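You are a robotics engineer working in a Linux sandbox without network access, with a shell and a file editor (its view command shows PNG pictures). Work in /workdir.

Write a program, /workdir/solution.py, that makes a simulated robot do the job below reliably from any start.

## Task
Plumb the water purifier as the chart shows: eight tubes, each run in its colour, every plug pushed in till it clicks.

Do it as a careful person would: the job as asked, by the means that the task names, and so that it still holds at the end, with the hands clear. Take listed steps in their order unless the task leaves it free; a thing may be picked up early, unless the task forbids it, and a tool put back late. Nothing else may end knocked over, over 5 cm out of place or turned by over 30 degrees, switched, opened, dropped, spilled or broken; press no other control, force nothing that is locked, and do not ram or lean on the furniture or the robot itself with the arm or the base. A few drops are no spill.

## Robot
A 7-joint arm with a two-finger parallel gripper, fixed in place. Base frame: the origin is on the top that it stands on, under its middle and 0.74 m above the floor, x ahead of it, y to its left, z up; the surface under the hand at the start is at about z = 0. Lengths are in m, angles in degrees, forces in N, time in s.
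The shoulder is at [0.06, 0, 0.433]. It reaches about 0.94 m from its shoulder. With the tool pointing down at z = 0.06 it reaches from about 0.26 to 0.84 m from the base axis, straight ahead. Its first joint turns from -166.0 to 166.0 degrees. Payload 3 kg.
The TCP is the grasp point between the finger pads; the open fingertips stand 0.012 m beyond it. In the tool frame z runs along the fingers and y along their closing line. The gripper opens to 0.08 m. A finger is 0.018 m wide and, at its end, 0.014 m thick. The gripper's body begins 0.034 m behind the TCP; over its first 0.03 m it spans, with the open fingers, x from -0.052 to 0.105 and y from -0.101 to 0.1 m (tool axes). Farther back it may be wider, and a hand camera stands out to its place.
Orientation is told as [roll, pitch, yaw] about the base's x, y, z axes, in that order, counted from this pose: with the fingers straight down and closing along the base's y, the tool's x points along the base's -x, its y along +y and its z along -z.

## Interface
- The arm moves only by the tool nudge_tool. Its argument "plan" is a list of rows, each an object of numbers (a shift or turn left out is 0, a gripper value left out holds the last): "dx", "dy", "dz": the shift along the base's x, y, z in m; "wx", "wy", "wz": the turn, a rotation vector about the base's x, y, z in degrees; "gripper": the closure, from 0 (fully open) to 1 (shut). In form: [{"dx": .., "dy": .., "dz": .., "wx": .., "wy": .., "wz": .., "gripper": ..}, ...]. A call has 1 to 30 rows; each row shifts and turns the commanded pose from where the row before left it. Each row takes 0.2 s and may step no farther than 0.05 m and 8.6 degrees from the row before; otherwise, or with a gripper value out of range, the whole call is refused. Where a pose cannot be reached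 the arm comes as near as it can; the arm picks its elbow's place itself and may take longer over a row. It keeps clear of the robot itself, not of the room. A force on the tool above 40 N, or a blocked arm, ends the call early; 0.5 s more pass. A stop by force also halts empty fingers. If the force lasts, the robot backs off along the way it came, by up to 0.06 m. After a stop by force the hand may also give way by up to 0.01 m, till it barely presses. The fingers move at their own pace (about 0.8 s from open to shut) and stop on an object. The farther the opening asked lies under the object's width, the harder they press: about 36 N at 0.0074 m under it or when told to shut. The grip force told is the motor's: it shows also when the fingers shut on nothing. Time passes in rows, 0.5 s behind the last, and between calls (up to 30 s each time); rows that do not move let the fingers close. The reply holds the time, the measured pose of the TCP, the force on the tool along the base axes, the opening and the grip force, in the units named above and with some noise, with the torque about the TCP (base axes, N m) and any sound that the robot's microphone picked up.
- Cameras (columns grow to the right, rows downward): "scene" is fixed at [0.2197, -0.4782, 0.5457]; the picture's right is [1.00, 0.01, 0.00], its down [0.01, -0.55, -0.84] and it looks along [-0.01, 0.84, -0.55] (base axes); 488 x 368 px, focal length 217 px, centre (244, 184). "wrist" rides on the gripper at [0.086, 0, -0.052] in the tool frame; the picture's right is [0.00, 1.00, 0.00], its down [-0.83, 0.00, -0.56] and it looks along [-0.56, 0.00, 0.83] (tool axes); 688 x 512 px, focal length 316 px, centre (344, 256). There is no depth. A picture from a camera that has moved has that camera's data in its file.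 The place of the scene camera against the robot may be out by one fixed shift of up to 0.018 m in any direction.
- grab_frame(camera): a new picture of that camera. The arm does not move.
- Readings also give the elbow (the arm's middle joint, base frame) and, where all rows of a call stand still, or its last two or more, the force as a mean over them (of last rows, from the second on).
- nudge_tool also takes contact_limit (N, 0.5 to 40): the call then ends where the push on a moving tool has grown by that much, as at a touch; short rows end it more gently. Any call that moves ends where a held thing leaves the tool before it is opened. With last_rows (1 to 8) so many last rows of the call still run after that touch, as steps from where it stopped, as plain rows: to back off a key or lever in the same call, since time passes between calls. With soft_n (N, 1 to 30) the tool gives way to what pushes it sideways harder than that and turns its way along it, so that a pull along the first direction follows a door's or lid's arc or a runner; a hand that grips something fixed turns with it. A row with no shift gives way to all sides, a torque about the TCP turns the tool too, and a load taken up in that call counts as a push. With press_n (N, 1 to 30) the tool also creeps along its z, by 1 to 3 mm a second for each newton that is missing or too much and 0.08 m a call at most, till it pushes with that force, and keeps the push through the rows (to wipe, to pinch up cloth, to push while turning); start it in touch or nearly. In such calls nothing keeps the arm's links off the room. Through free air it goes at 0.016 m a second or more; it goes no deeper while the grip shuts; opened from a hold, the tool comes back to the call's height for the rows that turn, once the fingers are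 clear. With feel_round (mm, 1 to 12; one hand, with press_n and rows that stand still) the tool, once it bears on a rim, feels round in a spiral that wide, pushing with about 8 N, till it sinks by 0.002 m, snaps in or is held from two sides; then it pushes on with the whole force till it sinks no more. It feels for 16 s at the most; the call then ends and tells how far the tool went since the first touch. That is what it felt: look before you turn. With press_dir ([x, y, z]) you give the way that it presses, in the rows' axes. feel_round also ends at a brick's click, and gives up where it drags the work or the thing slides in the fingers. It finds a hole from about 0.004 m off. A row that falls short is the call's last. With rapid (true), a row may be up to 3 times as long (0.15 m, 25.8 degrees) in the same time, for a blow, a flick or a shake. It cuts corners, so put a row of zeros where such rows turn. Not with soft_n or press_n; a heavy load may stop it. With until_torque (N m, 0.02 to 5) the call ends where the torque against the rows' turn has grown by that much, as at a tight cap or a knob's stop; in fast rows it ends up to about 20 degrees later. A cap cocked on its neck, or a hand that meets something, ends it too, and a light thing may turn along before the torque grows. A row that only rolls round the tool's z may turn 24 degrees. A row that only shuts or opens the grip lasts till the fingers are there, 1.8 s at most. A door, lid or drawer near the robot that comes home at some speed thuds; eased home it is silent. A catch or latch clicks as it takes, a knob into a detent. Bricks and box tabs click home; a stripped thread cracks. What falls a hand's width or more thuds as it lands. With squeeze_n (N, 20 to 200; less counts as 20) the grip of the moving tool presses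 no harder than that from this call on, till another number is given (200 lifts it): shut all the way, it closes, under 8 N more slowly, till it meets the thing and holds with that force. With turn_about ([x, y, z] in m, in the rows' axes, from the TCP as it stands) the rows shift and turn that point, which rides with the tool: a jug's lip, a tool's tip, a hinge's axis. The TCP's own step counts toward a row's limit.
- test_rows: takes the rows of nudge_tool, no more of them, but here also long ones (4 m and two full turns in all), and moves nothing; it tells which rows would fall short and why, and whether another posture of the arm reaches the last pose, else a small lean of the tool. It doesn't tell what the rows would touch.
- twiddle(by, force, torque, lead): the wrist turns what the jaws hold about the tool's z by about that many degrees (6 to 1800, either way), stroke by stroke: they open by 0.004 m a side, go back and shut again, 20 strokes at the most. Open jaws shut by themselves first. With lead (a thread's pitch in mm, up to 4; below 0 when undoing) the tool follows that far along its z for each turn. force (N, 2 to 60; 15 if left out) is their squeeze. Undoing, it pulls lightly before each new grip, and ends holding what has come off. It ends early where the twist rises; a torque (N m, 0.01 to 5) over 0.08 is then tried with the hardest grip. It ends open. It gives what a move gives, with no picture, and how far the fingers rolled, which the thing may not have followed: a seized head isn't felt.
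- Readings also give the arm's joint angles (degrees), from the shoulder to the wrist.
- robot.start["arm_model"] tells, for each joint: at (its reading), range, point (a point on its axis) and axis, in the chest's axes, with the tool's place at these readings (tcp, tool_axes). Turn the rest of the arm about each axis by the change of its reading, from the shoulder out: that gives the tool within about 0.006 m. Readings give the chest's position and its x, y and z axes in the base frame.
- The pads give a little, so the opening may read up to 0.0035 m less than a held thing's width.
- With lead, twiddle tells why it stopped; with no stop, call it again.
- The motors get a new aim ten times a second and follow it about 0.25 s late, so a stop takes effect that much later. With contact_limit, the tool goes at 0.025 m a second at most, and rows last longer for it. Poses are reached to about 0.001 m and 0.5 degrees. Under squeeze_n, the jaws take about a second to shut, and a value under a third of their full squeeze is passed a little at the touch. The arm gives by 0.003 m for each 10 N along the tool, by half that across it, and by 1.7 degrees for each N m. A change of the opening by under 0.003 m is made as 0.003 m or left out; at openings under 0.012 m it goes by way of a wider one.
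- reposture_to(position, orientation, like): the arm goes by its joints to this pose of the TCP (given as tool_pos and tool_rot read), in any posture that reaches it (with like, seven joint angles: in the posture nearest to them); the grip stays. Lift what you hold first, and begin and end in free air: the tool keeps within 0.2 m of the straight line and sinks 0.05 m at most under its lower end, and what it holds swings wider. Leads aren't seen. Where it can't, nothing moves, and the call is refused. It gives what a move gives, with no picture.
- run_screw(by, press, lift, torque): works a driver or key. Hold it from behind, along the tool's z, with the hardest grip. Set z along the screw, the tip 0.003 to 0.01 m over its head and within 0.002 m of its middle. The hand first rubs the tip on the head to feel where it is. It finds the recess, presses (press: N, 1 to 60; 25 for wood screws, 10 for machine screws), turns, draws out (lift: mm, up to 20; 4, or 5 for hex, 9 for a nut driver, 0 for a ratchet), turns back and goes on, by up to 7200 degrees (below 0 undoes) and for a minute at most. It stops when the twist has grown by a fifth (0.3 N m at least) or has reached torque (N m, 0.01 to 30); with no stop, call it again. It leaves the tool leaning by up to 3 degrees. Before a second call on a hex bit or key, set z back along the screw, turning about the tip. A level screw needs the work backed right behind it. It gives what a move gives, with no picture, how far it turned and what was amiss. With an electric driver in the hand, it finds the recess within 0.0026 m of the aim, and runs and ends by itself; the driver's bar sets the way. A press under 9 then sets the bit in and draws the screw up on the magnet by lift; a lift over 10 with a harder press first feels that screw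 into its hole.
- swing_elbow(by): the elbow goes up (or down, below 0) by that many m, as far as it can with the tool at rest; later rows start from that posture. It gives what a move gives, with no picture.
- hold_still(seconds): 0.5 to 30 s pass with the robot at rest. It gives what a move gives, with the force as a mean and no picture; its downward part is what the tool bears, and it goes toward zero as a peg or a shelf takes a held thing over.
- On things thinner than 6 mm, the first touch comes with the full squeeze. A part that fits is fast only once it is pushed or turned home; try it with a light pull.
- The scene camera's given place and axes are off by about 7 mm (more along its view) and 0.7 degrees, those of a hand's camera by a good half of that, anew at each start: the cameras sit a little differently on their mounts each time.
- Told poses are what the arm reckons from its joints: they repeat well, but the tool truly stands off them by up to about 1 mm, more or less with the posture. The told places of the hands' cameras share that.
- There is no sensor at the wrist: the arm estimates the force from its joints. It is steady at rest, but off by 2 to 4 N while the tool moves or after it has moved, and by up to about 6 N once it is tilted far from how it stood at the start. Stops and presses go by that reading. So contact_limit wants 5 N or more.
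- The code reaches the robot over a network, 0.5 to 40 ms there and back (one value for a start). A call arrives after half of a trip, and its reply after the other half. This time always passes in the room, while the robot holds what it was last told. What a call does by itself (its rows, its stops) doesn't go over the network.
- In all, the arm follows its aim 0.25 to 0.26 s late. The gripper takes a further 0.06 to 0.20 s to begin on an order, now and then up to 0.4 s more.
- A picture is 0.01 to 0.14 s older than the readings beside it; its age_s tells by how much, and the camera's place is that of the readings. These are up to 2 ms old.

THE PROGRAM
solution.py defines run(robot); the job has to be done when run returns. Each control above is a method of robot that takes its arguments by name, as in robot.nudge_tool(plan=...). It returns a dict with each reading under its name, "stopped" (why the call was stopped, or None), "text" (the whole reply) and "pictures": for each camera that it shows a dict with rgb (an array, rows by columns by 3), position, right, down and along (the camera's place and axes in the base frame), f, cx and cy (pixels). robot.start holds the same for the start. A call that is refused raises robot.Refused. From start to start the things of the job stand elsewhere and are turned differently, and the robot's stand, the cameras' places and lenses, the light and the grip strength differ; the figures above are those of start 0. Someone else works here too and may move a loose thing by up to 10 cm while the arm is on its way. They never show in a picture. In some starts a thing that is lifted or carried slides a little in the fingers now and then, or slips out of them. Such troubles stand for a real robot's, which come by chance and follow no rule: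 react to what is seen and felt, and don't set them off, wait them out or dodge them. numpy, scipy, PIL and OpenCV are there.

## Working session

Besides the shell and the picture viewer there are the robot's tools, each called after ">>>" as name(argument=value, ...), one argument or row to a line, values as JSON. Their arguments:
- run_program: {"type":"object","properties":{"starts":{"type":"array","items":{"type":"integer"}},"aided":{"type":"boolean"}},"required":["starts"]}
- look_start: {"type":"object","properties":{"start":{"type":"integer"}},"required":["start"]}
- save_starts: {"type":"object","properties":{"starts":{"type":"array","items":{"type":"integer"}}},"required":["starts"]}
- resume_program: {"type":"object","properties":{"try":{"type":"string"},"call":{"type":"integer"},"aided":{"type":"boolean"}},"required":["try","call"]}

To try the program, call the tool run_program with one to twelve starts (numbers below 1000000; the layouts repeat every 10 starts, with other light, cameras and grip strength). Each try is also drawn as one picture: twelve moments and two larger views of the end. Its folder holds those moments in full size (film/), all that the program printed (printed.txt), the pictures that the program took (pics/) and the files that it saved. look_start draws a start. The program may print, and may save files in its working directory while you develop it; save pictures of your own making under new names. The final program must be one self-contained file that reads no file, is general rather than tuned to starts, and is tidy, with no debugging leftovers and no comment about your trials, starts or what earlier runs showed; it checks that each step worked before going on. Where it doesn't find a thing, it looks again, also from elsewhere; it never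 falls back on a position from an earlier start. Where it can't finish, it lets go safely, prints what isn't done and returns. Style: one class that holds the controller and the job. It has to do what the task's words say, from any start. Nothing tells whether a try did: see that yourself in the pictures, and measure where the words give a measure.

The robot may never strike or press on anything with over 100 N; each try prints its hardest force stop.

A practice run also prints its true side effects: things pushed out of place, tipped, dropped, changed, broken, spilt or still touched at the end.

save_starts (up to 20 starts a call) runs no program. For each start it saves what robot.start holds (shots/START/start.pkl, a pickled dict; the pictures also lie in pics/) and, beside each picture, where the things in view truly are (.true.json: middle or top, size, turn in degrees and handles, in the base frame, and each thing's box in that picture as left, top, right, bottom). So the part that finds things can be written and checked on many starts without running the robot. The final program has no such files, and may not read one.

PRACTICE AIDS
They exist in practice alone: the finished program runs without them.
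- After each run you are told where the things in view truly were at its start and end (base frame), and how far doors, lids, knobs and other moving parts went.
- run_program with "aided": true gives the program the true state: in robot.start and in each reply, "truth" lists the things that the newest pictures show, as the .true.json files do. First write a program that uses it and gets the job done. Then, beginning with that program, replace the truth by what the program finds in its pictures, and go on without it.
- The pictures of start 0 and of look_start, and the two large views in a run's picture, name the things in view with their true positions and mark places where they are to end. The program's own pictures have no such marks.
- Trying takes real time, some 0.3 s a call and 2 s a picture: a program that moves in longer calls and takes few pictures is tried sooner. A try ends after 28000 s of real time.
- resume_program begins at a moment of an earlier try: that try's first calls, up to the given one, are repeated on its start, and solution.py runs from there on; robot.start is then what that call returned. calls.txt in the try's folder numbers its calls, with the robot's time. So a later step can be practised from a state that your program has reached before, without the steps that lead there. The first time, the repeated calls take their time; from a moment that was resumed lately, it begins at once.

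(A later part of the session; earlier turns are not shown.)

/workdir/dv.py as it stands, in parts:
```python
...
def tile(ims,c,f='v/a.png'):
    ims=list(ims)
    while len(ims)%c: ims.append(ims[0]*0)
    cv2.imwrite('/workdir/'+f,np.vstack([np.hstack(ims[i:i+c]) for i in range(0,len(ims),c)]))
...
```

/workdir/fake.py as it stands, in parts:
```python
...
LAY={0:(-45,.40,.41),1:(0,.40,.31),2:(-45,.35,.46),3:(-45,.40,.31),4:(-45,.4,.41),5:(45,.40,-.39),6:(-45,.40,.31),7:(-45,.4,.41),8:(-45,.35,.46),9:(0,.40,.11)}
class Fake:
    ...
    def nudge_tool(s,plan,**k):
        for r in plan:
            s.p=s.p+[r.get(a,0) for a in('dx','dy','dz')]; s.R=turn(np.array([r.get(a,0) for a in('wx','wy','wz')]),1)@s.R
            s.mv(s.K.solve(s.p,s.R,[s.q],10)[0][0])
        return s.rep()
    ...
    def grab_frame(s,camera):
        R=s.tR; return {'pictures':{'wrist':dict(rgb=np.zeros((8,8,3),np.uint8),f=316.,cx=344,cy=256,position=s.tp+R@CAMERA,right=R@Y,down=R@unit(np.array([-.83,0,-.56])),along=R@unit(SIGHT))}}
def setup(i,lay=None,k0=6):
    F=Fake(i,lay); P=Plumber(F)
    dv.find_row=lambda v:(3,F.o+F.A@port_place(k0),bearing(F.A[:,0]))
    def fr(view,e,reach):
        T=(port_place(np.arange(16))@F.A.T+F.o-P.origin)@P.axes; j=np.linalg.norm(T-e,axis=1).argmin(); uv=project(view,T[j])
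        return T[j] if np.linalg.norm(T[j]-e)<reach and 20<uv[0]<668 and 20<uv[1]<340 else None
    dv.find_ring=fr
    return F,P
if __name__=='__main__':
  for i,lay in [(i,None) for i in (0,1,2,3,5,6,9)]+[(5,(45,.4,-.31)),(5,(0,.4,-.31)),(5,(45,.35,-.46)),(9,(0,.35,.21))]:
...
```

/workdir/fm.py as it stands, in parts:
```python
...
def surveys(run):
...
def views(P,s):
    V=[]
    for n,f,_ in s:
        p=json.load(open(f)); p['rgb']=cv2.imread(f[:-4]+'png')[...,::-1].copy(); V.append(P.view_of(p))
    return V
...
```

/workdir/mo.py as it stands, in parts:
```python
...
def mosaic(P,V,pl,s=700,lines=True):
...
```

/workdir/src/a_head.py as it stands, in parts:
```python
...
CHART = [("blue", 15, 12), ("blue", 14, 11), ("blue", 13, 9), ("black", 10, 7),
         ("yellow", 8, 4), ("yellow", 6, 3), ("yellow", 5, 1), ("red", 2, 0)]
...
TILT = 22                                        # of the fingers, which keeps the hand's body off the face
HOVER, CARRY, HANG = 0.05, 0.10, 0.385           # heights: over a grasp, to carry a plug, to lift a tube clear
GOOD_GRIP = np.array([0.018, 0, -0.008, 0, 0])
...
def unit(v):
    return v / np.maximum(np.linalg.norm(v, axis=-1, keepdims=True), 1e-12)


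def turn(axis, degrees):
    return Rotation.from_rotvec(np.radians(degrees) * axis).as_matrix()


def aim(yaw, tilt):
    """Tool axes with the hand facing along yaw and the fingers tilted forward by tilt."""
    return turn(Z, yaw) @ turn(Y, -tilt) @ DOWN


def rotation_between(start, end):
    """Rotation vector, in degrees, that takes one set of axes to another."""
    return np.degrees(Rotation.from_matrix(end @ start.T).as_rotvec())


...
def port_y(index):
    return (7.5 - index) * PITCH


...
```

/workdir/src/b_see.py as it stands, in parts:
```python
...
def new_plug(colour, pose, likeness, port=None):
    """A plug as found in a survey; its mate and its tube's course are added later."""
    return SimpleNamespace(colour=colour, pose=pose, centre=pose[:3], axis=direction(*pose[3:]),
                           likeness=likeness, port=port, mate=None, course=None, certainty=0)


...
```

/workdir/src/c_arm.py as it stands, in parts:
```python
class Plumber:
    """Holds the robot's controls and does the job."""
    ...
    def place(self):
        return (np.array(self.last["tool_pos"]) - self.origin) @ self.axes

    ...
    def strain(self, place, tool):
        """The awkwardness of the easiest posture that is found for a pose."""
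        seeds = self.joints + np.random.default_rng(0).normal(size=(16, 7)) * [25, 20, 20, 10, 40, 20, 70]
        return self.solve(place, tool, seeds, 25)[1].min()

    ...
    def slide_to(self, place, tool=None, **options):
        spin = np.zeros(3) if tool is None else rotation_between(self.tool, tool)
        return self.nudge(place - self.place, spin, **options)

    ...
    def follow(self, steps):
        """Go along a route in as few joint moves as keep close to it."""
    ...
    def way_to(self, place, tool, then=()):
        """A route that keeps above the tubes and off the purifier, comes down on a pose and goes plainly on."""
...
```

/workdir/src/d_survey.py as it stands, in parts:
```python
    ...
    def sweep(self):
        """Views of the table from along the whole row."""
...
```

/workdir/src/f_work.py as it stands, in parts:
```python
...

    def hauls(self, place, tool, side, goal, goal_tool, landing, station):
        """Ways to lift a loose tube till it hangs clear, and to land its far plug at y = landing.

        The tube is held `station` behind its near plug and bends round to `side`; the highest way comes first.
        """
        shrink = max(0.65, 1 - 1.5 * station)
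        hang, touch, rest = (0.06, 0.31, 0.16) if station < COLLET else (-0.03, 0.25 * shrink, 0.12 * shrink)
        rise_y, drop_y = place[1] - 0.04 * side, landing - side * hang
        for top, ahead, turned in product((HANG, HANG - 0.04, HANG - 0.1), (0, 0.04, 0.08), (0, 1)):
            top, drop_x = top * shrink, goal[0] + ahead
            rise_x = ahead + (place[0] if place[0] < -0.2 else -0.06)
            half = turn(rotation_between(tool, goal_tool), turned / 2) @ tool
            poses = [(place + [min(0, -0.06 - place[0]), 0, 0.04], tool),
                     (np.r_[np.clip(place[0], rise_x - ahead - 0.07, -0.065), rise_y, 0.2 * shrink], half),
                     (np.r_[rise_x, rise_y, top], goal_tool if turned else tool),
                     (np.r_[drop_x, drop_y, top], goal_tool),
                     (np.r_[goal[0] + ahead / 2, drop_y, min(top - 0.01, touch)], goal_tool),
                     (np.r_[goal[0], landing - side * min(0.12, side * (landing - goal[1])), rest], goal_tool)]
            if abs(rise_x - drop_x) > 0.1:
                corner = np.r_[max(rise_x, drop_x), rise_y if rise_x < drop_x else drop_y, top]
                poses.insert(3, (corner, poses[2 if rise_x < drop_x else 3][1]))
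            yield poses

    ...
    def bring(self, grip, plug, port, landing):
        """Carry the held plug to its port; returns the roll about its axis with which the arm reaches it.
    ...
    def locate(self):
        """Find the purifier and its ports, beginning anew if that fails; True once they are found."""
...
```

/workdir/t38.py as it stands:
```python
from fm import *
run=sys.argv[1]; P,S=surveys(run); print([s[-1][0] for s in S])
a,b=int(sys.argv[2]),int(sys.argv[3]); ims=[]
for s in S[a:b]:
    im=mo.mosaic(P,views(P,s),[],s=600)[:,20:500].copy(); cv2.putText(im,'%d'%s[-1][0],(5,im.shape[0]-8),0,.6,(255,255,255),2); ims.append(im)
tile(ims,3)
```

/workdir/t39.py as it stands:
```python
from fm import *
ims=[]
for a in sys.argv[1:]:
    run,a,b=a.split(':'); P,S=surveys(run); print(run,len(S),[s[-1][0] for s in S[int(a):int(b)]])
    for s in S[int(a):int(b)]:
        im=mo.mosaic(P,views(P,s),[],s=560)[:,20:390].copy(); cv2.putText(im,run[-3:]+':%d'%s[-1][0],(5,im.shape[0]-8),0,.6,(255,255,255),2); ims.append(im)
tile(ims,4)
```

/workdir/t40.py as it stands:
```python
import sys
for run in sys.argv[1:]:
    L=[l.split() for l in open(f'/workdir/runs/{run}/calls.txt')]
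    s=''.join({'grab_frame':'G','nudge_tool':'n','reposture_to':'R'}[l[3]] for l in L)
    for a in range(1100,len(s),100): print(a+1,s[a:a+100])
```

View /workdir/v/a.png

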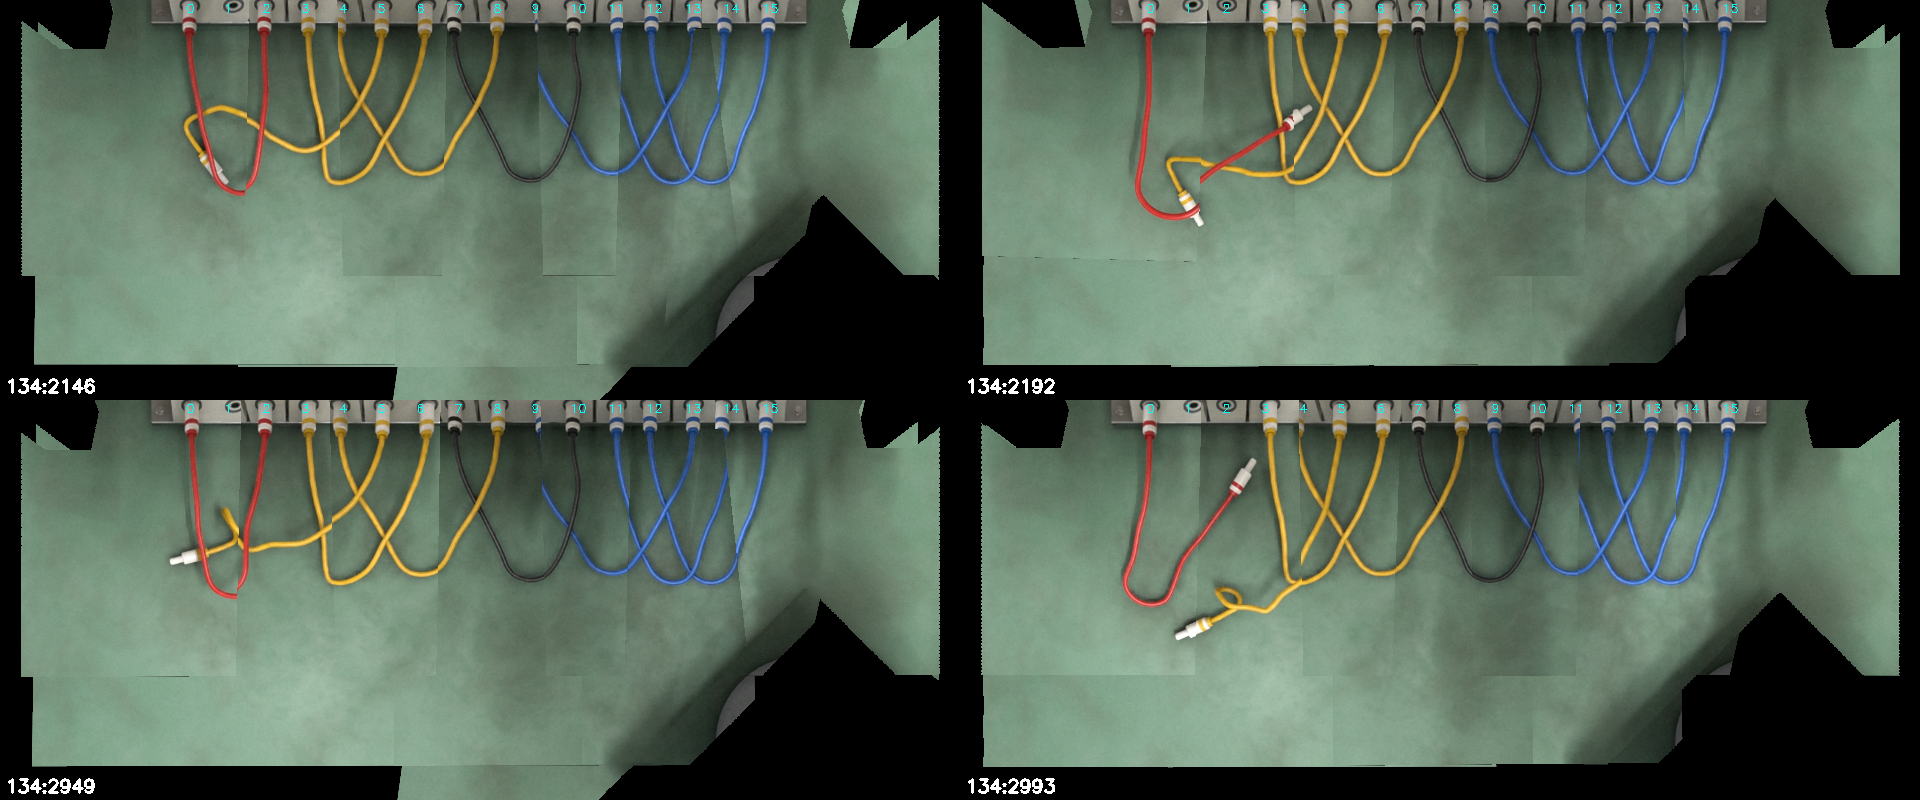

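```bash
cd /workdir && cat dv.py; cat lg.py; cat t31.py; grep -n "self.note\|self.keep" src/*.py | cut -c1-220; python3 t38.py 038_start134 0 1 | head -2
```

```text
import sys,pickle,glob,json,numpy as np,time,os
np.set_printoptions(precision=3,suppress=True,linewidth=220)
for f in sorted(glob.glob('/workdir/src/[a-m]_*.py')): exec(compile(open(f).read(),f,'exec')) if os.path.basename(f)<'c' else None
exec(compile(''.join(open(f).read() for f in sorted(glob.glob('/workdir/src/[c-m]_*.py'))),'cls','exec'))
def pic(run,n):
    d=glob.glob('/workdir/runs/'+run)[0]; p=json.load(open(f'{d}/pics/{n:03d}_wrist.json')); p['rgb']=cv2.imread(f'{d}/pics/{n:03d}_wrist.png')[...,::-1].copy(); return p
def mk(i=0): return Plumber(SimpleNamespace(start=pickle.load(open(f'/workdir/shots/{i}/start.pkl','rb'))))
Plumber.note=lambda s,*a:print(*a)
def rd(f):
    d=os.path.dirname(f); data,st=pickle.load(open(f,'rb')); P=mk(int(d.split('start')[-1])%10); P.__dict__.update(st); n=int(f[-8:-4])
    fs=glob.glob(d+'/pics/*_wrist.json'); pos=np.array([json.load(open(x))['position'] for x in fs]); num=np.array([int(x.split('/')[-1].split('_')[0]) for x in fs])
    V=data[0] if isinstance(data[0],list) else [data[0]]
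    for v in V:
        x=fs[(np.linalg.norm(pos-v.told_origin,axis=1)+1e-9*abs(num-n*1.13)).argmin()][:-4]+'png'
        v.rgb=cv2.imread(x)[...,::-1].copy(); v.grey=cv2.cvtColor(v.rgb,cv2.COLOR_RGB2GRAY).astype(np.float32)
    return P,data
def tool_of(P,v):
    R=v.told_axes@np.c_[Y,unit(np.array([-.83,0,-.56])),unit(SIGHT)].T
    return (v.told_origin-R@CAMERA-P.origin)@P.axes, P.axes.T@R
def tile(ims,c,f='v/a.png'):
    ims=list(ims)
    while len(ims)%c: ims.append(ims[0]*0)
    cv2.imwrite('/workdir/'+f,np.vstack([np.hstack(ims[i:i+c]) for i in range(0,len(ims),c)]))
def at_call(P,d,n):
    import ast
    for l in open(glob.glob('/workdir/runs/'+d)[0]+'/trace.txt'):
        if int(l.split()[0])<=n: last=l
    D={x.split(':')[0]:x.split(':',1)[1] for x in ast.literal_eval(last.split('=>')[1].strip()) if ':' in x}
    P.last={k:ast.literal_eval(D[k].strip()) for k in ('tool_pos','tool_rot','joint angles','force','grip_width')}
import sys,re,glob
# compact log: lg.py RUN [a:b] [x]
N=lambda l:[float(x) for x in re.findall(r'-?\d+\.?\d*(?:e-?\d+)?',l)]
for d in sorted(glob.glob('/workdir/runs/'+sys.argv[1])):
    out=[]; cur=None; ref=0; tail=[]
    for l in open(d+'/log.txt'):
        l=l.strip(); w=l.split()
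        if not w: continue
        if w[0]=='==': cur=[f"{w[-1]} {w[1][:3]}{w[2][0]}{w[3]}"+(f" n{w[5]}" if w[5]!='16' else '')+(f" c{w[7]}" if float(w[7])<15 else '')+(f" l{w[9]}" if float(w[9])<.75 else '')]; out.append(cur)
        elif w[0]=='refused': ref+=1
        elif w[0]=='down': float(w[-1]) and cur.append('A'+w[-1][-2:])
        elif w[0] in('search','study','frame'): pass
        elif cur is None: tail.append(l[:120])
        elif w[0]=='relook': m=N(l); cur.append('@%.0f,%.0f,%.0f,%.0f°'%(m[0]*1e3,m[1]*1e3,m[2]*1e3,(m[3]+180)%360-180))
        elif w[0]=='grasp': float(w[1])>.5 and cur.append(f'g{w[1]}/{w[4]}/{w[6]}')
        elif w[0]=='bring': cur.append(('H' if float(w[3])>.35 else 'L' if float(w[3])<.11 else 'h'+w[3])+(f'r{w[1]}' if w[1]!='0' else ''))
        elif w[0]=='sight': m=N(re.findall(r'\[([^\]]*)\]',l)[2]); cur.append('S%.0f,%.0f,%.0f'%(m[0],m[2],m[4]))
        elif w[0]=='enter': cur.append('e' if float(w[3])>4.5 else 'x')
        elif w[0]=='push': cur.append('OK' if w[1]=='True' else f"no({w[2]},{w[3]},{N(l.split('[')[1])[0]})")
        elif w[0] in('PARK','MOVE'): m=N(l); cur.append('%s %.0f,%.0f,%.0f,%.0f° st%.0f g%s to %.0f,%.0f '%('PARK '+w[1][:3] if w[0]=='PARK' else 'MOVE',m[0]*1e3,m[1]*1e3,m[2]*1e3,(m[3]+180)%360-180,m[5]*1e3,m[6],m[7]*1e3,m[8]*1e3)+' '.join(map('%g'.__mod__,m[9:])))
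        elif len(cur)<25 and cur[-1]!=(t:='|'+l.replace('TROUBLE','T')[:60]): cur.append(t)
    print('#####',d.split('/')[-1],'steps',len(out),'refused',ref,*tail[-6:])
    a,b=(map(int,sys.argv[2].split(':')) if len(sys.argv)>2 else (0,99)); prev=None; k=0
    for c in out[a:b]:
        s=' '.join(c)
        if len(sys.argv)>3 and re.fullmatch(r'\d+ \S+ @\S+ (g\S+ )?\S+ S\S+ e OK',s): print(c[0].split()[1],end=' '); continue
        if prev==s.split(' ',1)[1]: print('"',end=''); continue
        prev=s.split(' ',1)[1]; print(s)
    print()
from dv import *
for f in sys.argv[1:]:
    run,n=f.split(':')
    P,(V,pl)=rd(f'runs/{run}/survey_{int(n):04d}.pkl')
    runs=P.open_runs; _,*ports=runs[0]
    plug=next(p.mate for p in pl if p.port in ports); port=sum(ports)-plug.mate.port
    print(f,plug.pose,port,plug.certainty,'base at',-P.origin@P.axes, P.joints,P.place)
    G=P.plug_grasps(pl,plug); print(len(G),[round(g.cost,1) for g in G[:5]])
    seen=[]
    for g in G[:6]:
        k=tuple(g.tool.round(2).ravel())
        if k in seen: continue
        seen.append(k); s=P.strain(g.place,g.tool)
        print(' aside',g.aside,'yaw',round(bearing(-g.tool[:,0])),'tilt',round(np.degrees(np.arccos(-g.tool[2,2]))),round(g.cost,1),'strain',round(s,1),'clear',round(P.hand_clearance(g.place,g.tool,.03)*1e3,1), bool(P.way_to(g.place+HOVER*Z,g.tool,[(g.place,g.tool)])[0]) if s<8 else '-')
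    L=P.loose_grasps(pl,plug); print('loose',len(L),[(round(g.station,3),round(g.cost,1),round(P.strain(g.place,g.tool),1)) for g in L[:8]])
    print('spots',P.free_spots(pl,plug,port))
src/c_arm.py:317:            self.note('search', azimuth, yaw, best)
src/c_arm.py:344:                self.note('study', index, round(yaw), tilt, back, np.array([k for v, k, _ in sightings if v is view]))
src/d_survey.py:65:                self.note('open again', port)
src/d_survey.py:91:            self.note('retrace')
src/f_work.py:27:        self.note('down', ((self.place - grasp.place) * 1000).round(1), bool(self.last['stopped']), 'aside', grasp.aside)
src/f_work.py:44:        self.note('relook', plug.pose, ((seen.pose - plug.pose) * [1000, 1000, 1000, 1, 1]).round(1), round(likeness, 2))
src/f_work.py:53:        self.note('grasp', round(grasp.cost, 2), round(grasp.opening, 4), 'skew', round(wrapped(bearing(-grasp.tool[:, 0]) - plug.pose[3])), 'tilt', round(np.degrees(np.arccos(-grasp.tool[2, 2]))))
src/f_work.py:106:                        self.note('PARK', tube.colour, grasp.plug.pose, 'st', round(grasp.station, 3), 'g', round(grasp.cost, 1), 'to', centre[:2], 'c', round(spots[0][0], 1), 'top', round(poses[2][0][2
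src/f_work.py:126:                    self.note('MOVE', plug.pose, 'st', round(grasp.station, 3), 'g', round(grasp.cost, 1), 'to', spot[:2], yaw, 'c', round(spots[0][0], 1), share)
src/f_work.py:169:                    self.note('bring', roll, 'top', round(poses[2][0][2], 2))
src/f_work.py:184:            self.note('sight', (shift * 1000).round(1), np.round(rims, 1), (seen * [1000, 1000, 1000, 1, 1]).round(1), np.round([collet, 0, band, 0], 1), 'diff', ((seen - grip) * [1000, 1000, 1000, 1, 1
src/f_work.py:185:            self.keep('sight', (views, self.place, self.hand, grip, port))
src/f_work.py:209:            self.note('enter', dy, round(pitch, 1), round(depth * 1000, 1), self.force.round(1))
src/f_work.py:221:        self.note('push', clicked, round(room * 1000, 1), round((self.tip(grip)[0] - hole[0]) * 1000, 1), self.force.round(1), bool(self.last['stopped']))
src/f_work.py:270:        self.note('==', move.plug.colour, '->', move.port, 'found', len(plugs), 'cert', round(move.plug.certainty), 'like', round(move.plug.likeness, 2))
src/f_work.py:290:        self.note('==', plug.colour, '=>', port, 'found', len(plugs), 'cert', round(plug.certainty), 'like', round(plug.likeness, 2))
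src/f_work.py:321:                self.note('frame', self.origin @ self.axes, bearing(self.axes[:, 0]), self.mount, self.last['t'])
src/f_work.py:332:                self.keep('survey', (views, plugs))
src/f_work.py:337:                self.note('TROUBLE', setback)
[40, 87, 151, 198, 262, 309, 362, 428, 492, 547, 600, 678, 743, 804, 858, 935, 991, 1061, 1117, 1175, 1225, 1264, 1311, 1361, 1392, 1441, 1490, 1540, 1598, 1648, 1695, 1730, 1760, 1809, 1859, 1909, 1940, 1989, 2024, 2089, 2146, 2192, 2230, 2277, 2328, 2378, 2407, 2452, 2479, 2509, 2538, 2583, 2612, 2658, 2707, 2754, 2800, 2843, 2872, 2906, 2949, 2993, 3044, 3105]
```

```bash
cd /workdir && python3 t39.py 038_start134:17:29
```

```text
038_start134 64 [1061, 1117, 1175, 1225, 1264, 1311, 1361, 1392, 1441, 1490, 1540, 1598]
```

View /workdir/v/a.png

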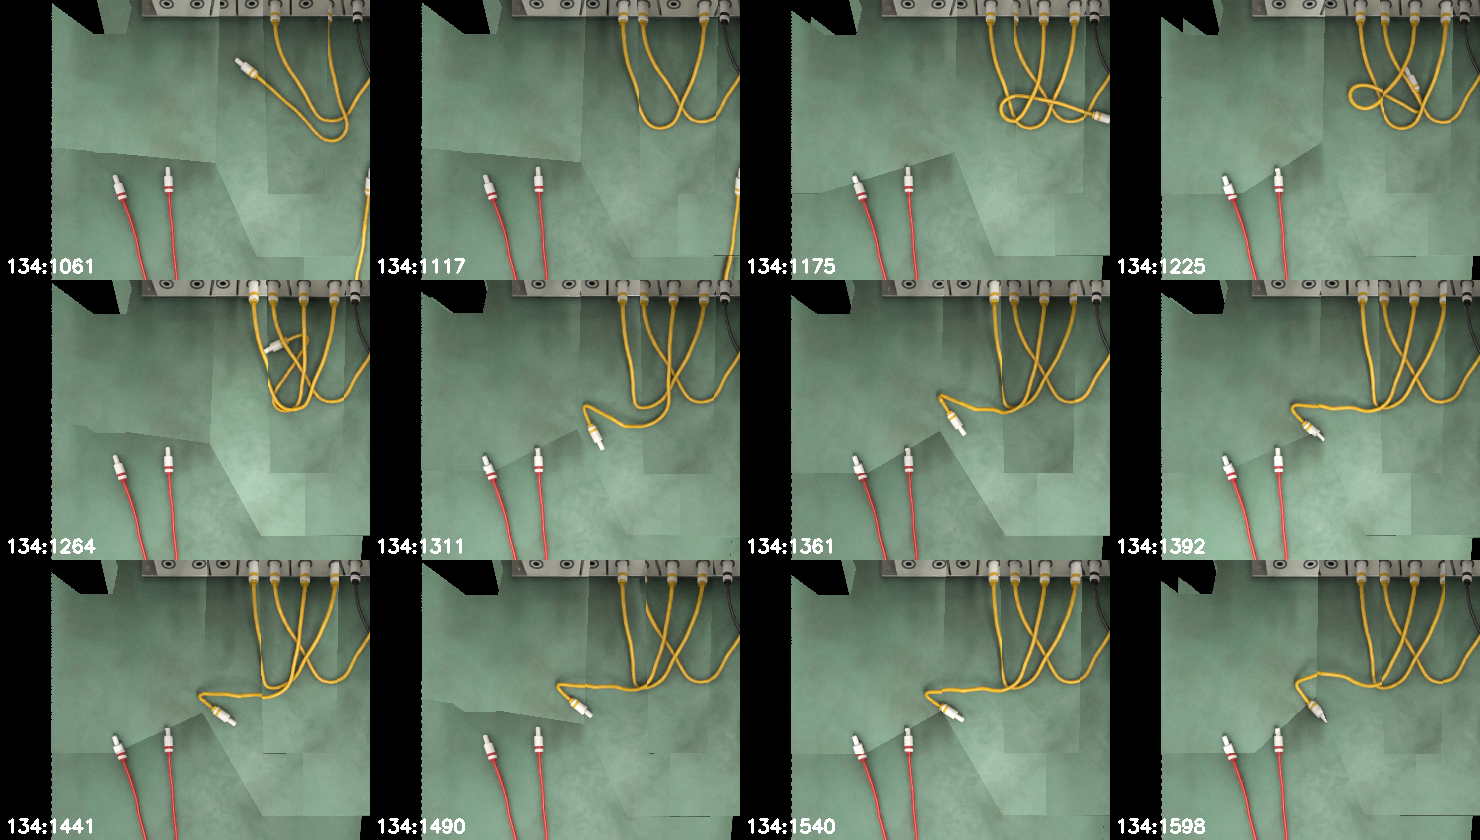

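```bash
cd /workdir && nproc; cat > t41.py <<'E'
# which way does bring take for a tube parked at the back?  t41.py layout
from fake import *
import fake,copy
from multiprocessing import Pool
Plumber.note=lambda s,*a:s.__dict__.setdefault('N',[]).append(a)
class F2(Fake):
    def rep(s):
        r=Fake.rep(s); r['grip_width']=.013; return r
fake.Fake=F2
Plumber.look_down=lambda s:0
def mkplug(x,y,yaw,side):
    p=new_plug('blue',np.array([x,y,.0075,yaw,0]),1); m=new_plug('blue',np.array([x,y+side*.075,.0075,yaw,0]),1)
    t=np.linspace(0,np.pi,43); p.course=np.c_[x-.026-.17*np.sin(t)**.7,y+side*.0375*(1-np.cos(t)),0*t+.003]; p.course=np.nan_to_num(p.course); p.mate=m; return p
def ready(i):
    F,P=setup(i,None,6); P.locate(); P.sweep()
    if P.place[1]>0: P.sweep()
    return F,P
def one(a):
    i,port,x,y=a; F,P=copy.deepcopy(R0[i]); P.plugged={k for c,*pp in CHART for k in pp if pp[0]>port}
    pl=mkplug(x,y,0,1); R=aim(0,TILT); p=pl.centre-GOOD_GRIP[:3]
    way,b=P.way_to(p+HOVER*Z,R,[(p,R)])
    if not way or P.strain(p,R)>8: return '  -  '
    P.follow(way); P.slide_to(p); P.N=[]
    try: P.bring(GOOD_GRIP,pl,port,port_y(port)+.11)
    except RuntimeError: return ' out '
    return '%.2f '%[x for x in P.N if x[0]=='bring'][0][-1]
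if __name__=='__main__':
    R0={i:ready(i) for i in map(int,sys.argv[1:])}
    ys=np.arange(-.3,.41,.1)
    with Pool(os.cpu_count()) as pool:
      for i in R0:
        print('layout',i,LAY[i],ys.round(1))
        for port in (8,5,2):
          for x in (-.28,-.08):
            print(port,x,*pool.map(one,[(i,port,x,y) for y in ys]),flush=True)
E
time OMP_NUM_THREADS=1 OPENBLAS_NUM_THREADS=1 python3 t41.py 4 2
```

```text
2
layout 4 (-45, 0.4, 0.41) [-0.3 -0.2 -0.1  0.   0.1  0.2  0.3  0.4]
8 -0.28   -     -   0.10  0.38  0.38  0.38  0.38  0.38 
8 -0.08 0.38  0.38  0.38  0.10  0.38  0.38  0.38    -  
5 -0.28   -     -   0.10  0.38  0.38  0.38  0.38  0.38 
5 -0.08 0.38  0.38  0.38  0.38  0.38  0.38  0.38    -  
2 -0.28   -     -   0.10  0.38  0.38  0.38  0.38  0.38 
2 -0.08 0.38  0.38  0.38  0.38  0.38  0.38  0.10    -  
layout 2 (-45, 0.35, 0.46) [-0.3 -0.2 -0.1  0.   0.1  0.2  0.3  0.4]
8 -0.28   -     -   0.10  0.38  0.38  0.38  0.38    -  
8 -0.08 0.38  0.38  0.38  0.10  0.38  0.38  0.38    -  
5 -0.28   -     -   0.10  0.38  0.38  0.38  0.38    -  
5 -0.08 0.38  0.38  0.38  0.38  0.38  0.38  0.38    -  
2 -0.28   -     -   0.10  0.38  0.38  0.38  0.38    -  
2 -0.08 0.38  0.38  0.38  0.38  0.38  0.38  0.10    -  
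real	0m43.776s
user	1m21.277s
sys	0m0.087s
```

```bash
cd /workdir && python3 t40.py 038_start138 038_start130 038_start132 | grep -E "^(1101|1201|1301)"; python3 - <<'E'
from fm import *
ims=[]
for run,n in (('038_start138',1312),('038_start130',1312),('038_start132',1331)):
    P,S=surveys(run); k=min(range(len(S)),key=lambda k:abs(S[k][-1][0]-n))
    for s in S[k-1:k+1]:
        im=mo.mosaic(P,views(P,s),[],s=600)[:,20:620].copy(); cv2.putText(im,run[-3:]+':%d'%s[-1][0],(5,im.shape[0]-8),0,.6,(255,255,255),2); ims.append(im)
tile(ims,2)
E
```

```text
1101 RGRGRGRGRGRRGRRRGnnnnnRnnnRnnnnnnnnnnRRnnnRnnnnnnnnnGnGnGnnnnnnRRRnGRGRGRGRGRGRGRRRGRRRRGnnnnnnnnRnn
1201 RnRnnGnGnGnnnnnnnnnnRRRnGRGRGRGRGRGRGRRRGRRGnnnnnRnRnnnnnnnnnRRnnnnnnnnnnnnnnnnGnGnGnnnnnnnnnnRRRnGR
1301 RGRGRGRGRGRGRRRRRGnnnnnnnnRnnnnRnRnnGnGnGnnnnnnnnnnnRRRnGRGRGRGRGRGRG
1101 RGRGRGRRGRRRRGnnnnnnnRnnnnnnnnnnnnRnnnnnnGnGnGnnnnnnnnnRRRRnGRGRGRGRGRGRGRRGRRRGnnnnnnnnnnnnnRnnRnnG
1201 nGnGnnnnnnnnnnRRRnGRGRGRGRGRGRGRRGRRRRGnnnnnnnnnnnnnnnnnGnGnGnnnnnnnRRRnGRGRGRGRGRGRGRRRRnnnnnRRRRnG
1301 RGRGRGRGRGRGRRRRnnnnnnnnRnnnnnnnnnRnnnnnRRRRnGRRGRGRGRGRGRGRRRRRnnnnnnnnnnRRRnGRGRGRGRGRGRGRRRRRRGnn
1101 RGRRRGnnnnnnRRnRnnnnnnnnnRRnnnnnnnnRnnnnnnGnGnGnnnnnnnRRRnGRGRGRGRGRGRGRRRRnnnnnnnnnnnnnnnnnnnnRRnGR
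1201 GRGRGRGRGRGRRRRGnnnnnnnRnnnnnnnnRnnGnGnGnnnnnnnRRRnGRGRGRGRGRGRGRRRRRGnnnnnnnRnnnnnnnnnnnnnnnnnGnGnG
1301 nnnnnnnnnnnnnnRRRnGRGRGRGRGRGRGRRRRRRnnnnnnRnnnnnnnnnRRnGRGRGRGRGRGRGRRRRRnnnnnRnnnnnnnnnnnnRRnGRGRG
```

View /workdir/v/a.png

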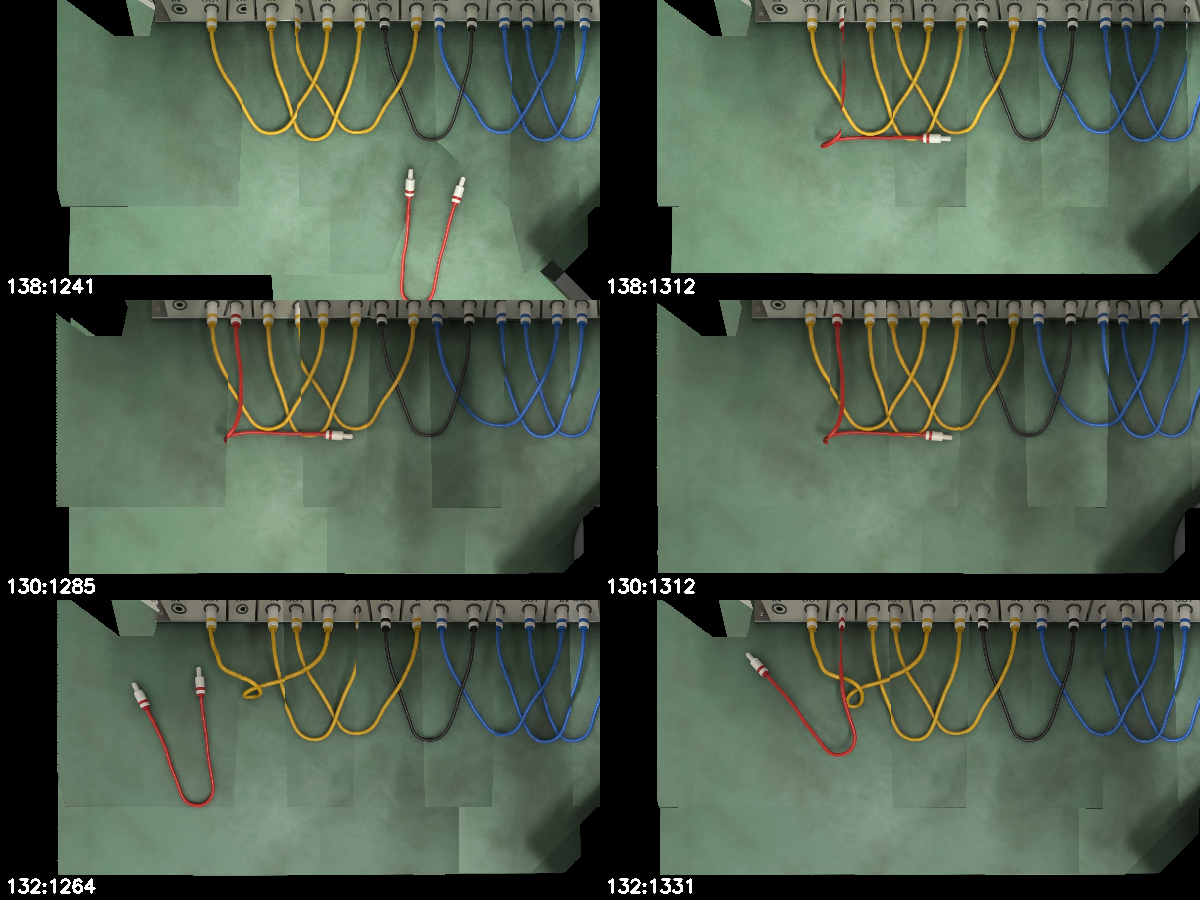

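```bash
cd /workdir && cp -r src old/src_r38final && cat > solution.py <<'E'
def run(robot):
    print(robot.start["text"])
    robot.grab_frame(camera="scene")
    robot.grab_frame(camera="wrist")
    print(robot.hold_still(seconds=1)["text"])
E
```

```text
(no output)
```

>>> resume_program(
  try="038_start134",
  call=2170,
)

```text
start 134: the program ran to its end; ended at 3147 s after 3 calls; force stops 1, the hardest at 45 N; side effects: ro red tube is still touched; ro yellow tube is still touched; picture: runs/039_start134/film.png
truly, at the start (base frame, m): red tube middle [0.52, 0.312, 0.005]; stem plug middle [0.592, 0.213, 0.008], turned -155.0 degrees; stem plug middle [0.557, 0.197, 0.014], turned -151.0 degrees; yellow tube middle [0.583, 0.402, 0.004]; stem plug middle [0.703, 0.376, 0.008], turned -113.0 degrees; stem plug middle [0.684, 0.332, 0.008], turned -113.0 degrees; yellow tube middle [0.442, 0.206, 0.006]; stem plug middle [0.511, 0.111, 0.008], turned -155.0 degrees; stem plug middle [0.501, 0.098, 0.007], turned -142.0 degrees; yellow tube middle [0.348, 0.172, 0.004]; stem plug middle [0.425, 0.078, 0.008], turned -152.0 degrees; stem plug middle [0.383, 0.055, 0.008], turned -152.0 degrees; black tube middle [0.425, 0.104, 0.005]; stem plug middle [0.526, 0.031, 0.008], turned -144.0 degrees; stem plug middle [0.487, 0.003, 0.008], turned -144.0 degrees; blue tube middle [0.514, 0.211, 0.006]
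truly, at the end (base frame, m): red tube middle [0.739, 0.295, 0.117]; stem plug middle [0.822, 0.266, 0.041], turned -134.0 degrees; yellow tube middle [0.595, 0.201, 0.024]; stem plug middle [0.721, 0.164, 0.04], turned -134.0 degrees; stem plug middle [0.618, 0.064, 0.04], turned -136.0 degrees; yellow tube middle [0.541, 0.14, 0.024]; stem plug middle [0.687, 0.13, 0.04], turned -134.0 degrees; stem plug middle [0.552, -0.005, 0.04], turned -136.0 degrees; yellow tube middle [0.689, 0.252, 0.122]; stem plug middle [0.735, 0.338, 0.108], turned -77.0 degrees; stem plug middle [0.653, 0.098, 0.041], turned -139.0 degrees; black tube middle [0.446, 0.05, 0.024]; stem plug middle [0.585, 0.028, 0.04], turned -135.0 degrees; stem plug middle [0.484, -0.073, 0.04], turned -135.0 degrees; blue tube middle [0.372, -0.029, 0.026]; stem plug middle [0.382, -0.175, 0.04], turned 44.0 degrees
t: 3145.0
tool_pos: [0.7277, 0.3085, 0.1739]
tool_rot: [1.1, 19.3, -41.6]
force: [0.8, -6.4, -13.9]
wrist_torque: [0.11, -0.05, 0.21]
grip_width: 0.0274
finger_force: 0.1
joint angles: [48.3, 70.2, -50.1, 62.8, 65.2, 81.5, 38.7]
elbow: [0.317, 0.1931, 0.4901]
chest position: [0.0001, -0.0, 0.4329]
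chest axes: [[1.0, -0.0001, -0.0003], [0.0001, 1.0, -0.0001], [0.0003, 0.0001, 1.0]]
stops so far: 1, the hardest at 45 N
stopped: the force on the tool passed its limit at 45 N (the readings are from after the stop); the commanded pose is now the measured one
t: 3146.5
tool_pos: [0.727, 0.31, 0.1745]
tool_rot: [0.6, 19.6, -41.9]
force: [-1.2, -6.2, -12.1]
mean force: [-0.76, -6.76, -11.52]
wrist_torque: [0.47, -0.31, -0.04]
grip_width: 0.0259
finger_force: 0.2
joint angles: [47.9, 70.4, -50.0, 61.9, 65.0, 82.3, 39.5]
elbow: [0.318, 0.192, 0.4889]
chest position: [0.0, -0.0, 0.4329]
chest axes: [[1.0, 0.0, -0.0003], [0.0, 1.0, -0.0001], [0.0003, 0.0001, 1.0]]
stops so far: 1, the hardest at 45 N
```

```bash
cd /workdir && cp old/final_038.py solution.py && ls runs/039_start134 runs/039_start134/pics runs/039_start134/film | head -30; ls old | tail -5
```

```text
runs/039_start134:
calls.txt
film
film.png
pics
printed.txt
solution.py

runs/039_start134/film:
00_0s.png
01_80s.png
02_138s.png
03_276s.png
04_560s.png
05_858s.png
06_1055s.png
07_1450s.png
08_1994s.png
09_2586s.png
10_2868s.png
11_3147s.png

runs/039_start134/pics:
2248_scene.json
2248_scene.png
2249_wrist.json
2249_wrist.png
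src_0049
src_r31pre
src_r36pre
src_r38final
src_r38pre
```

View /workdir/runs/039_start134/film.png

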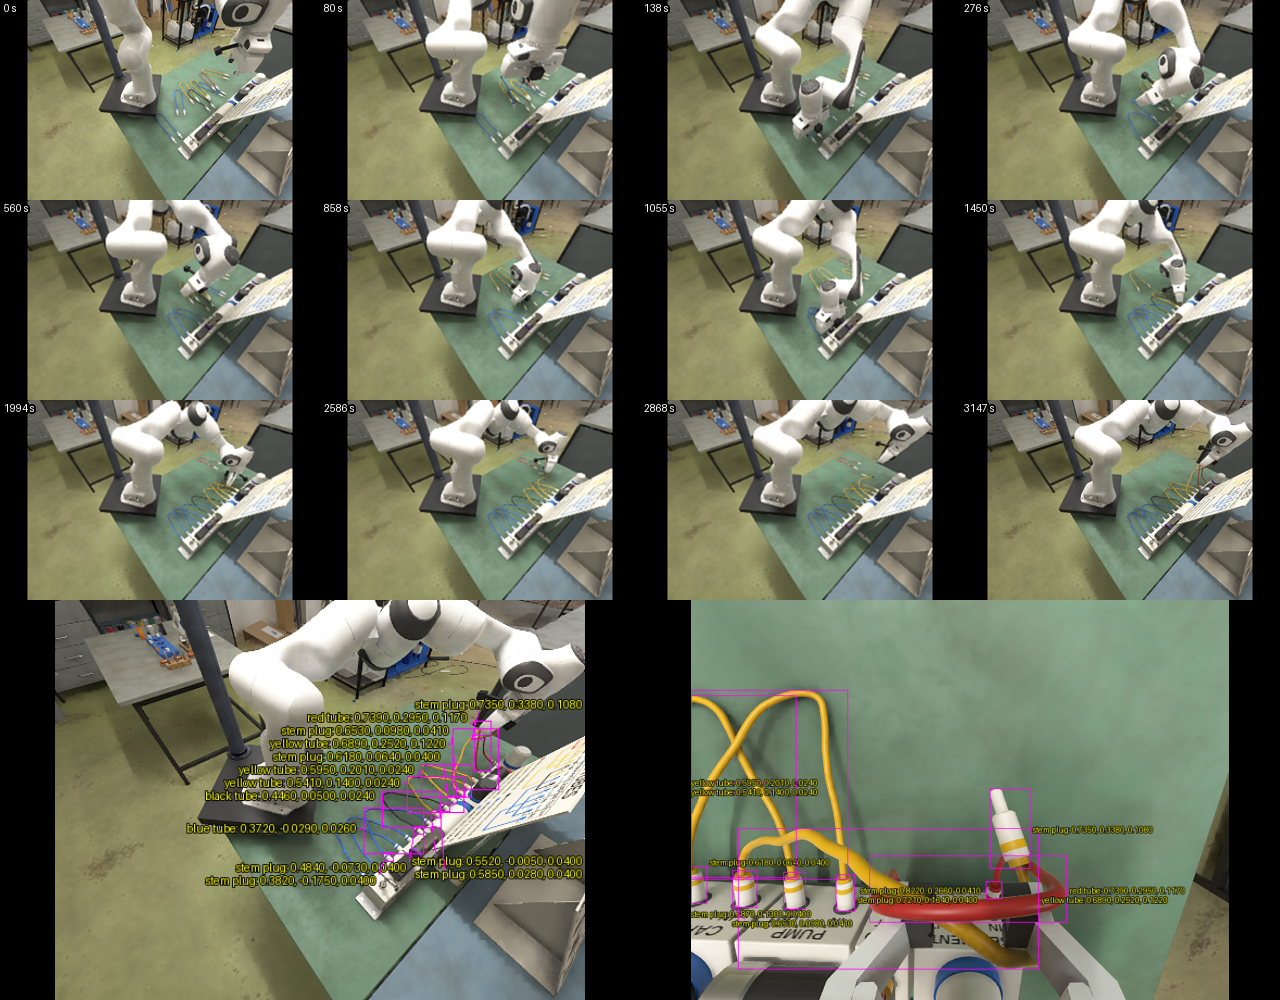

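```bash
cd /workdir && cat > solution.py <<'E'
def run(robot):
    def say(tag, r):
        print(tag, r["tool_pos"], r["force"], r["grip_width"], (r["stopped"] or "")[:30])
    say("down", robot.nudge_tool(plan=[{"dz": -0.03}] * 3))
    robot.grab_frame(camera="wrist")
    say("open", robot.nudge_tool(plan=[{"gripper": 0.0}]))
    robot.grab_frame(camera="wrist")
    say("up", robot.nudge_tool(plan=[{"dz": 0.025}] * 6, contact_limit=12))
    robot.grab_frame(camera="wrist")
    say("still", robot.hold_still(seconds=1))
E
```

```text
(no output)
```

>>> resume_program(
  try="038_start134",
  call=2170,
)

```text
start 134: the program ran to its end; ended at 3156 s after 7 calls; force stops 1, the hardest at 45 N; side effects: none; picture: runs/040_start134/film.png
truly, at the start (base frame, m): red tube middle [0.52, 0.312, 0.005]; stem plug middle [0.592, 0.213, 0.008], turned -155.0 degrees; stem plug middle [0.557, 0.197, 0.014], turned -151.0 degrees; yellow tube middle [0.583, 0.402, 0.004]; stem plug middle [0.703, 0.376, 0.008], turned -113.0 degrees; stem plug middle [0.684, 0.332, 0.008], turned -113.0 degrees; yellow tube middle [0.442, 0.206, 0.006]; stem plug middle [0.511, 0.111, 0.008], turned -155.0 degrees; stem plug middle [0.501, 0.098, 0.007], turned -142.0 degrees; yellow tube middle [0.348, 0.172, 0.004]; stem plug middle [0.425, 0.078, 0.008], turned -152.0 degrees; stem plug middle [0.383, 0.055, 0.008], turned -152.0 degrees; black tube middle [0.425, 0.104, 0.005]; stem plug middle [0.526, 0.031, 0.008], turned -144.0 degrees; stem plug middle [0.487, 0.003, 0.008], turned -144.0 degrees; blue tube middle [0.514, 0.211, 0.006]
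truly, at the end (base frame, m): red tube middle [0.702, 0.315, 0.032]; stem plug middle [0.822, 0.266, 0.04], turned -135.0 degrees; stem plug middle [0.754, 0.2, 0.04], turned -135.0 degrees; yellow tube middle [0.595, 0.201, 0.024]; stem plug middle [0.721, 0.164, 0.04], turned -134.0 degrees; stem plug middle [0.618, 0.064, 0.04], turned -136.0 degrees; yellow tube middle [0.541, 0.139, 0.023]; stem plug middle [0.687, 0.13, 0.04], turned -134.0 degrees; stem plug middle [0.552, -0.005, 0.04], turned -136.0 degrees; yellow tube middle [0.682, 0.261, 0.033]; stem plug middle [0.733, 0.373, 0.008], turned -128.0 degrees; stem plug middle [0.653, 0.097, 0.04], turned -137.0 degrees; black tube middle [0.446, 0.05, 0.024]; stem plug middle [0.585, 0.028, 0.04], turned -135.0 degrees; stem plug middle [0.484, -0.073, 0.04], turned -135.0 degrees; blue tube middle [0.372, -0.029, 0.026]
down [0.7268, 0.3141, 0.0904] [-2.4, -1.8, 0.0] 0.0272 
open [0.7265, 0.3138, 0.0899] [-2.1, -1.8, 0.3] 0.0799 
up [0.7266, 0.3136, 0.2396] [0.7, -1.9, -1.8] 0.0799 
still [0.7267, 0.3138, 0.24] [0.7, -1.7, -1.5] 0.0799
```

```bash
cd /workdir && python3 - <<'E'
import re
def sub(f,a,b):
    s=open(f).read(); assert s.count(a)==1,(f,a,s.count(a)); open(f,'w').write(s.replace(a,b))
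sub('src/f_work.py','''        rise_y, drop_y = place[1] - 0.04 * side, landing - side * hang
        for top, ahead, turned in product((HANG, HANG - 0.04, HANG - 0.1), (0, 0.04, 0.08), (0, 1)):
            top, drop_x = top * shrink, goal[0] + ahead
            rise_x = ahead + (place[0] if place[0] < -0.2 else -0.06)
            half = turn(rotation_between(tool, goal_tool), turned / 2) @ tool
            poses = [(place + [min(0, -0.06 - place[0]), 0, 0.04], tool),
                     (np.r_[np.clip(place[0], rise_x - ahead - 0.07, -0.065), rise_y, 0.2 * shrink], half),
''','''        at_back = place[0] < -0.2
        lift = np.r_[place[0] if at_back else np.clip(place[0], -0.13, -0.065), place[1] - 0.04 * side]
        for top, ahead, turned in product((HANG, HANG - 0.04, HANG - 0.1), (0, 0.04, 0.08), (0, 1)):
            top, drop_x, drop_y = top * shrink, goal[0] + ahead, landing - side * hang
            rise_x, rise_y = self.off_base(lift, 0.4 + ahead) if at_back else (ahead - 0.06, lift[1])
            half = turn(rotation_between(tool, goal_tool), turned / 2) @ tool
            poses = [(place + [min(0, -0.06 - place[0]), 0, 0.04], tool),
                     (np.r_[lift, 0.2 * shrink], half),
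''')
sub('src/f_work.py','''    def hauls(self,''','''    def off_base(self, spot, distance):
        """A spot on the table, moved straight away from the robot's base if it is nearer to it than that."""
        out = spot + (self.origin @ self.axes)[:2]
        return spot + unit(out) * max(0, distance - np.linalg.norm(out))

    def hauls(self,''')
E
sed -i 's/ys=np.arange(-.3,.41,.1)/ys=np.r_[-.5,-.4,-.3,-.2,-.15,-.1,-.07,-.03,0,.1,.15,.2,.3,.4]/; s/for port in (8,5,2)/for port in (13,8,2)/; s/for x in (-.28,-.08)/for x in (-.28,)/' t41.py; time OMP_NUM_THREADS=1 OPENBLAS_NUM_THREADS=1 python3 t41.py 4 2 3 1 5 9
```

```text
layout 4 (-45, 0.4, 0.41) [-0.5 -0.4 -0.3 -0.2 -0.2 -0.1 -0.1 -0.   0.   0.1  0.2  0.2  0.3  0.4]
13 -0.28   -     -     -     -    out  0.10  0.38  0.38  0.38  0.38  0.38  0.38  0.38  0.38 
8 -0.28   -     -     -     -    out  0.10  0.38  0.38  0.38  0.38  0.38  0.38  0.38  0.38 
2 -0.28   -     -     -     -    out  0.10  0.38  0.38  0.38  0.38  0.38  0.38  0.38  0.38 
layout 2 (-45, 0.35, 0.46) [-0.5 -0.4 -0.3 -0.2 -0.2 -0.1 -0.1 -0.   0.   0.1  0.2  0.2  0.3  0.4]
13 -0.28   -     -     -     -    out  0.38  0.38  0.38  0.38  0.38  0.38  0.38  0.38    -  
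8 -0.28   -     -     -     -    out  0.38  0.38  0.38  0.38  0.38  0.38  0.38  0.38    -  
2 -0.28   -     -     -     -    out  0.38  0.38  0.38  0.38  0.38  0.38  0.38  0.38    -  
layout 3 (-45, 0.4, 0.31) [-0.5 -0.4 -0.3 -0.2 -0.2 -0.1 -0.1 -0.   0.   0.1  0.2  0.2  0.3  0.4]
13 -0.28   -     -     -     -     -     -     -   0.10  0.10  0.38  0.38  0.38  0.38  0.38 
8 -0.28   -     -     -     -     -     -     -   0.10  0.10  0.38  0.38  0.38  0.38  0.38 
2 -0.28   -     -     -     -     -     -     -   0.10  0.10  0.38  0.38  0.38  0.38  0.38 
layout 1 (0, 0.4, 0.31) [-0.5 -0.4 -0.3 -0.2 -0.2 -0.1 -0.1 -0.   0.   0.1  0.2  0.2  0.3  0.4]
13 -0.28   -     -     -     -     -     -     -     -     -     -     -     -     -   0.38 
8 -0.28   -     -     -     -     -     -     -     -     -     -     -     -     -   0.38 
2 -0.28   -     -     -     -     -     -     -     -     -     -     -     -     -   0.38 
layout 5 (45, 0.4, -0.39) [-0.5 -0.4 -0.3 -0.2 -0.2 -0.1 -0.1 -0.   0.   0.1  0.2  0.2  0.3  0.4]
13 -0.28   -   0.10  0.38  0.38  0.38  0.38  0.38  0.38  0.38  0.38    -     -     -     -  
8 -0.28   -   0.10  0.38  0.38  0.38  0.38  0.38  0.38  0.38  0.38    -     -     -     -  
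2 -0.28   -   0.10  0.38  0.38  0.38  0.38  0.38  0.38  0.38  0.38    -     -     -     -  
layout 9 (0, 0.4, 0.11) [-0.5 -0.4 -0.3 -0.2 -0.2 -0.1 -0.1 -0.   0.   0.1  0.2  0.2  0.3  0.4]
13 -0.28 0.38  0.38    -     -     -     -     -     -     -     -     -     -     -     -  
8 -0.28 0.38  0.38    -     -     -     -     -     -     -     -     -     -     -     -  
2 -0.28 0.38  0.38    -     -     -     -     -     -     -     -     -     -     -     -  
real	1m49.688s
user	3m9.892s
sys	0m0.153s
```

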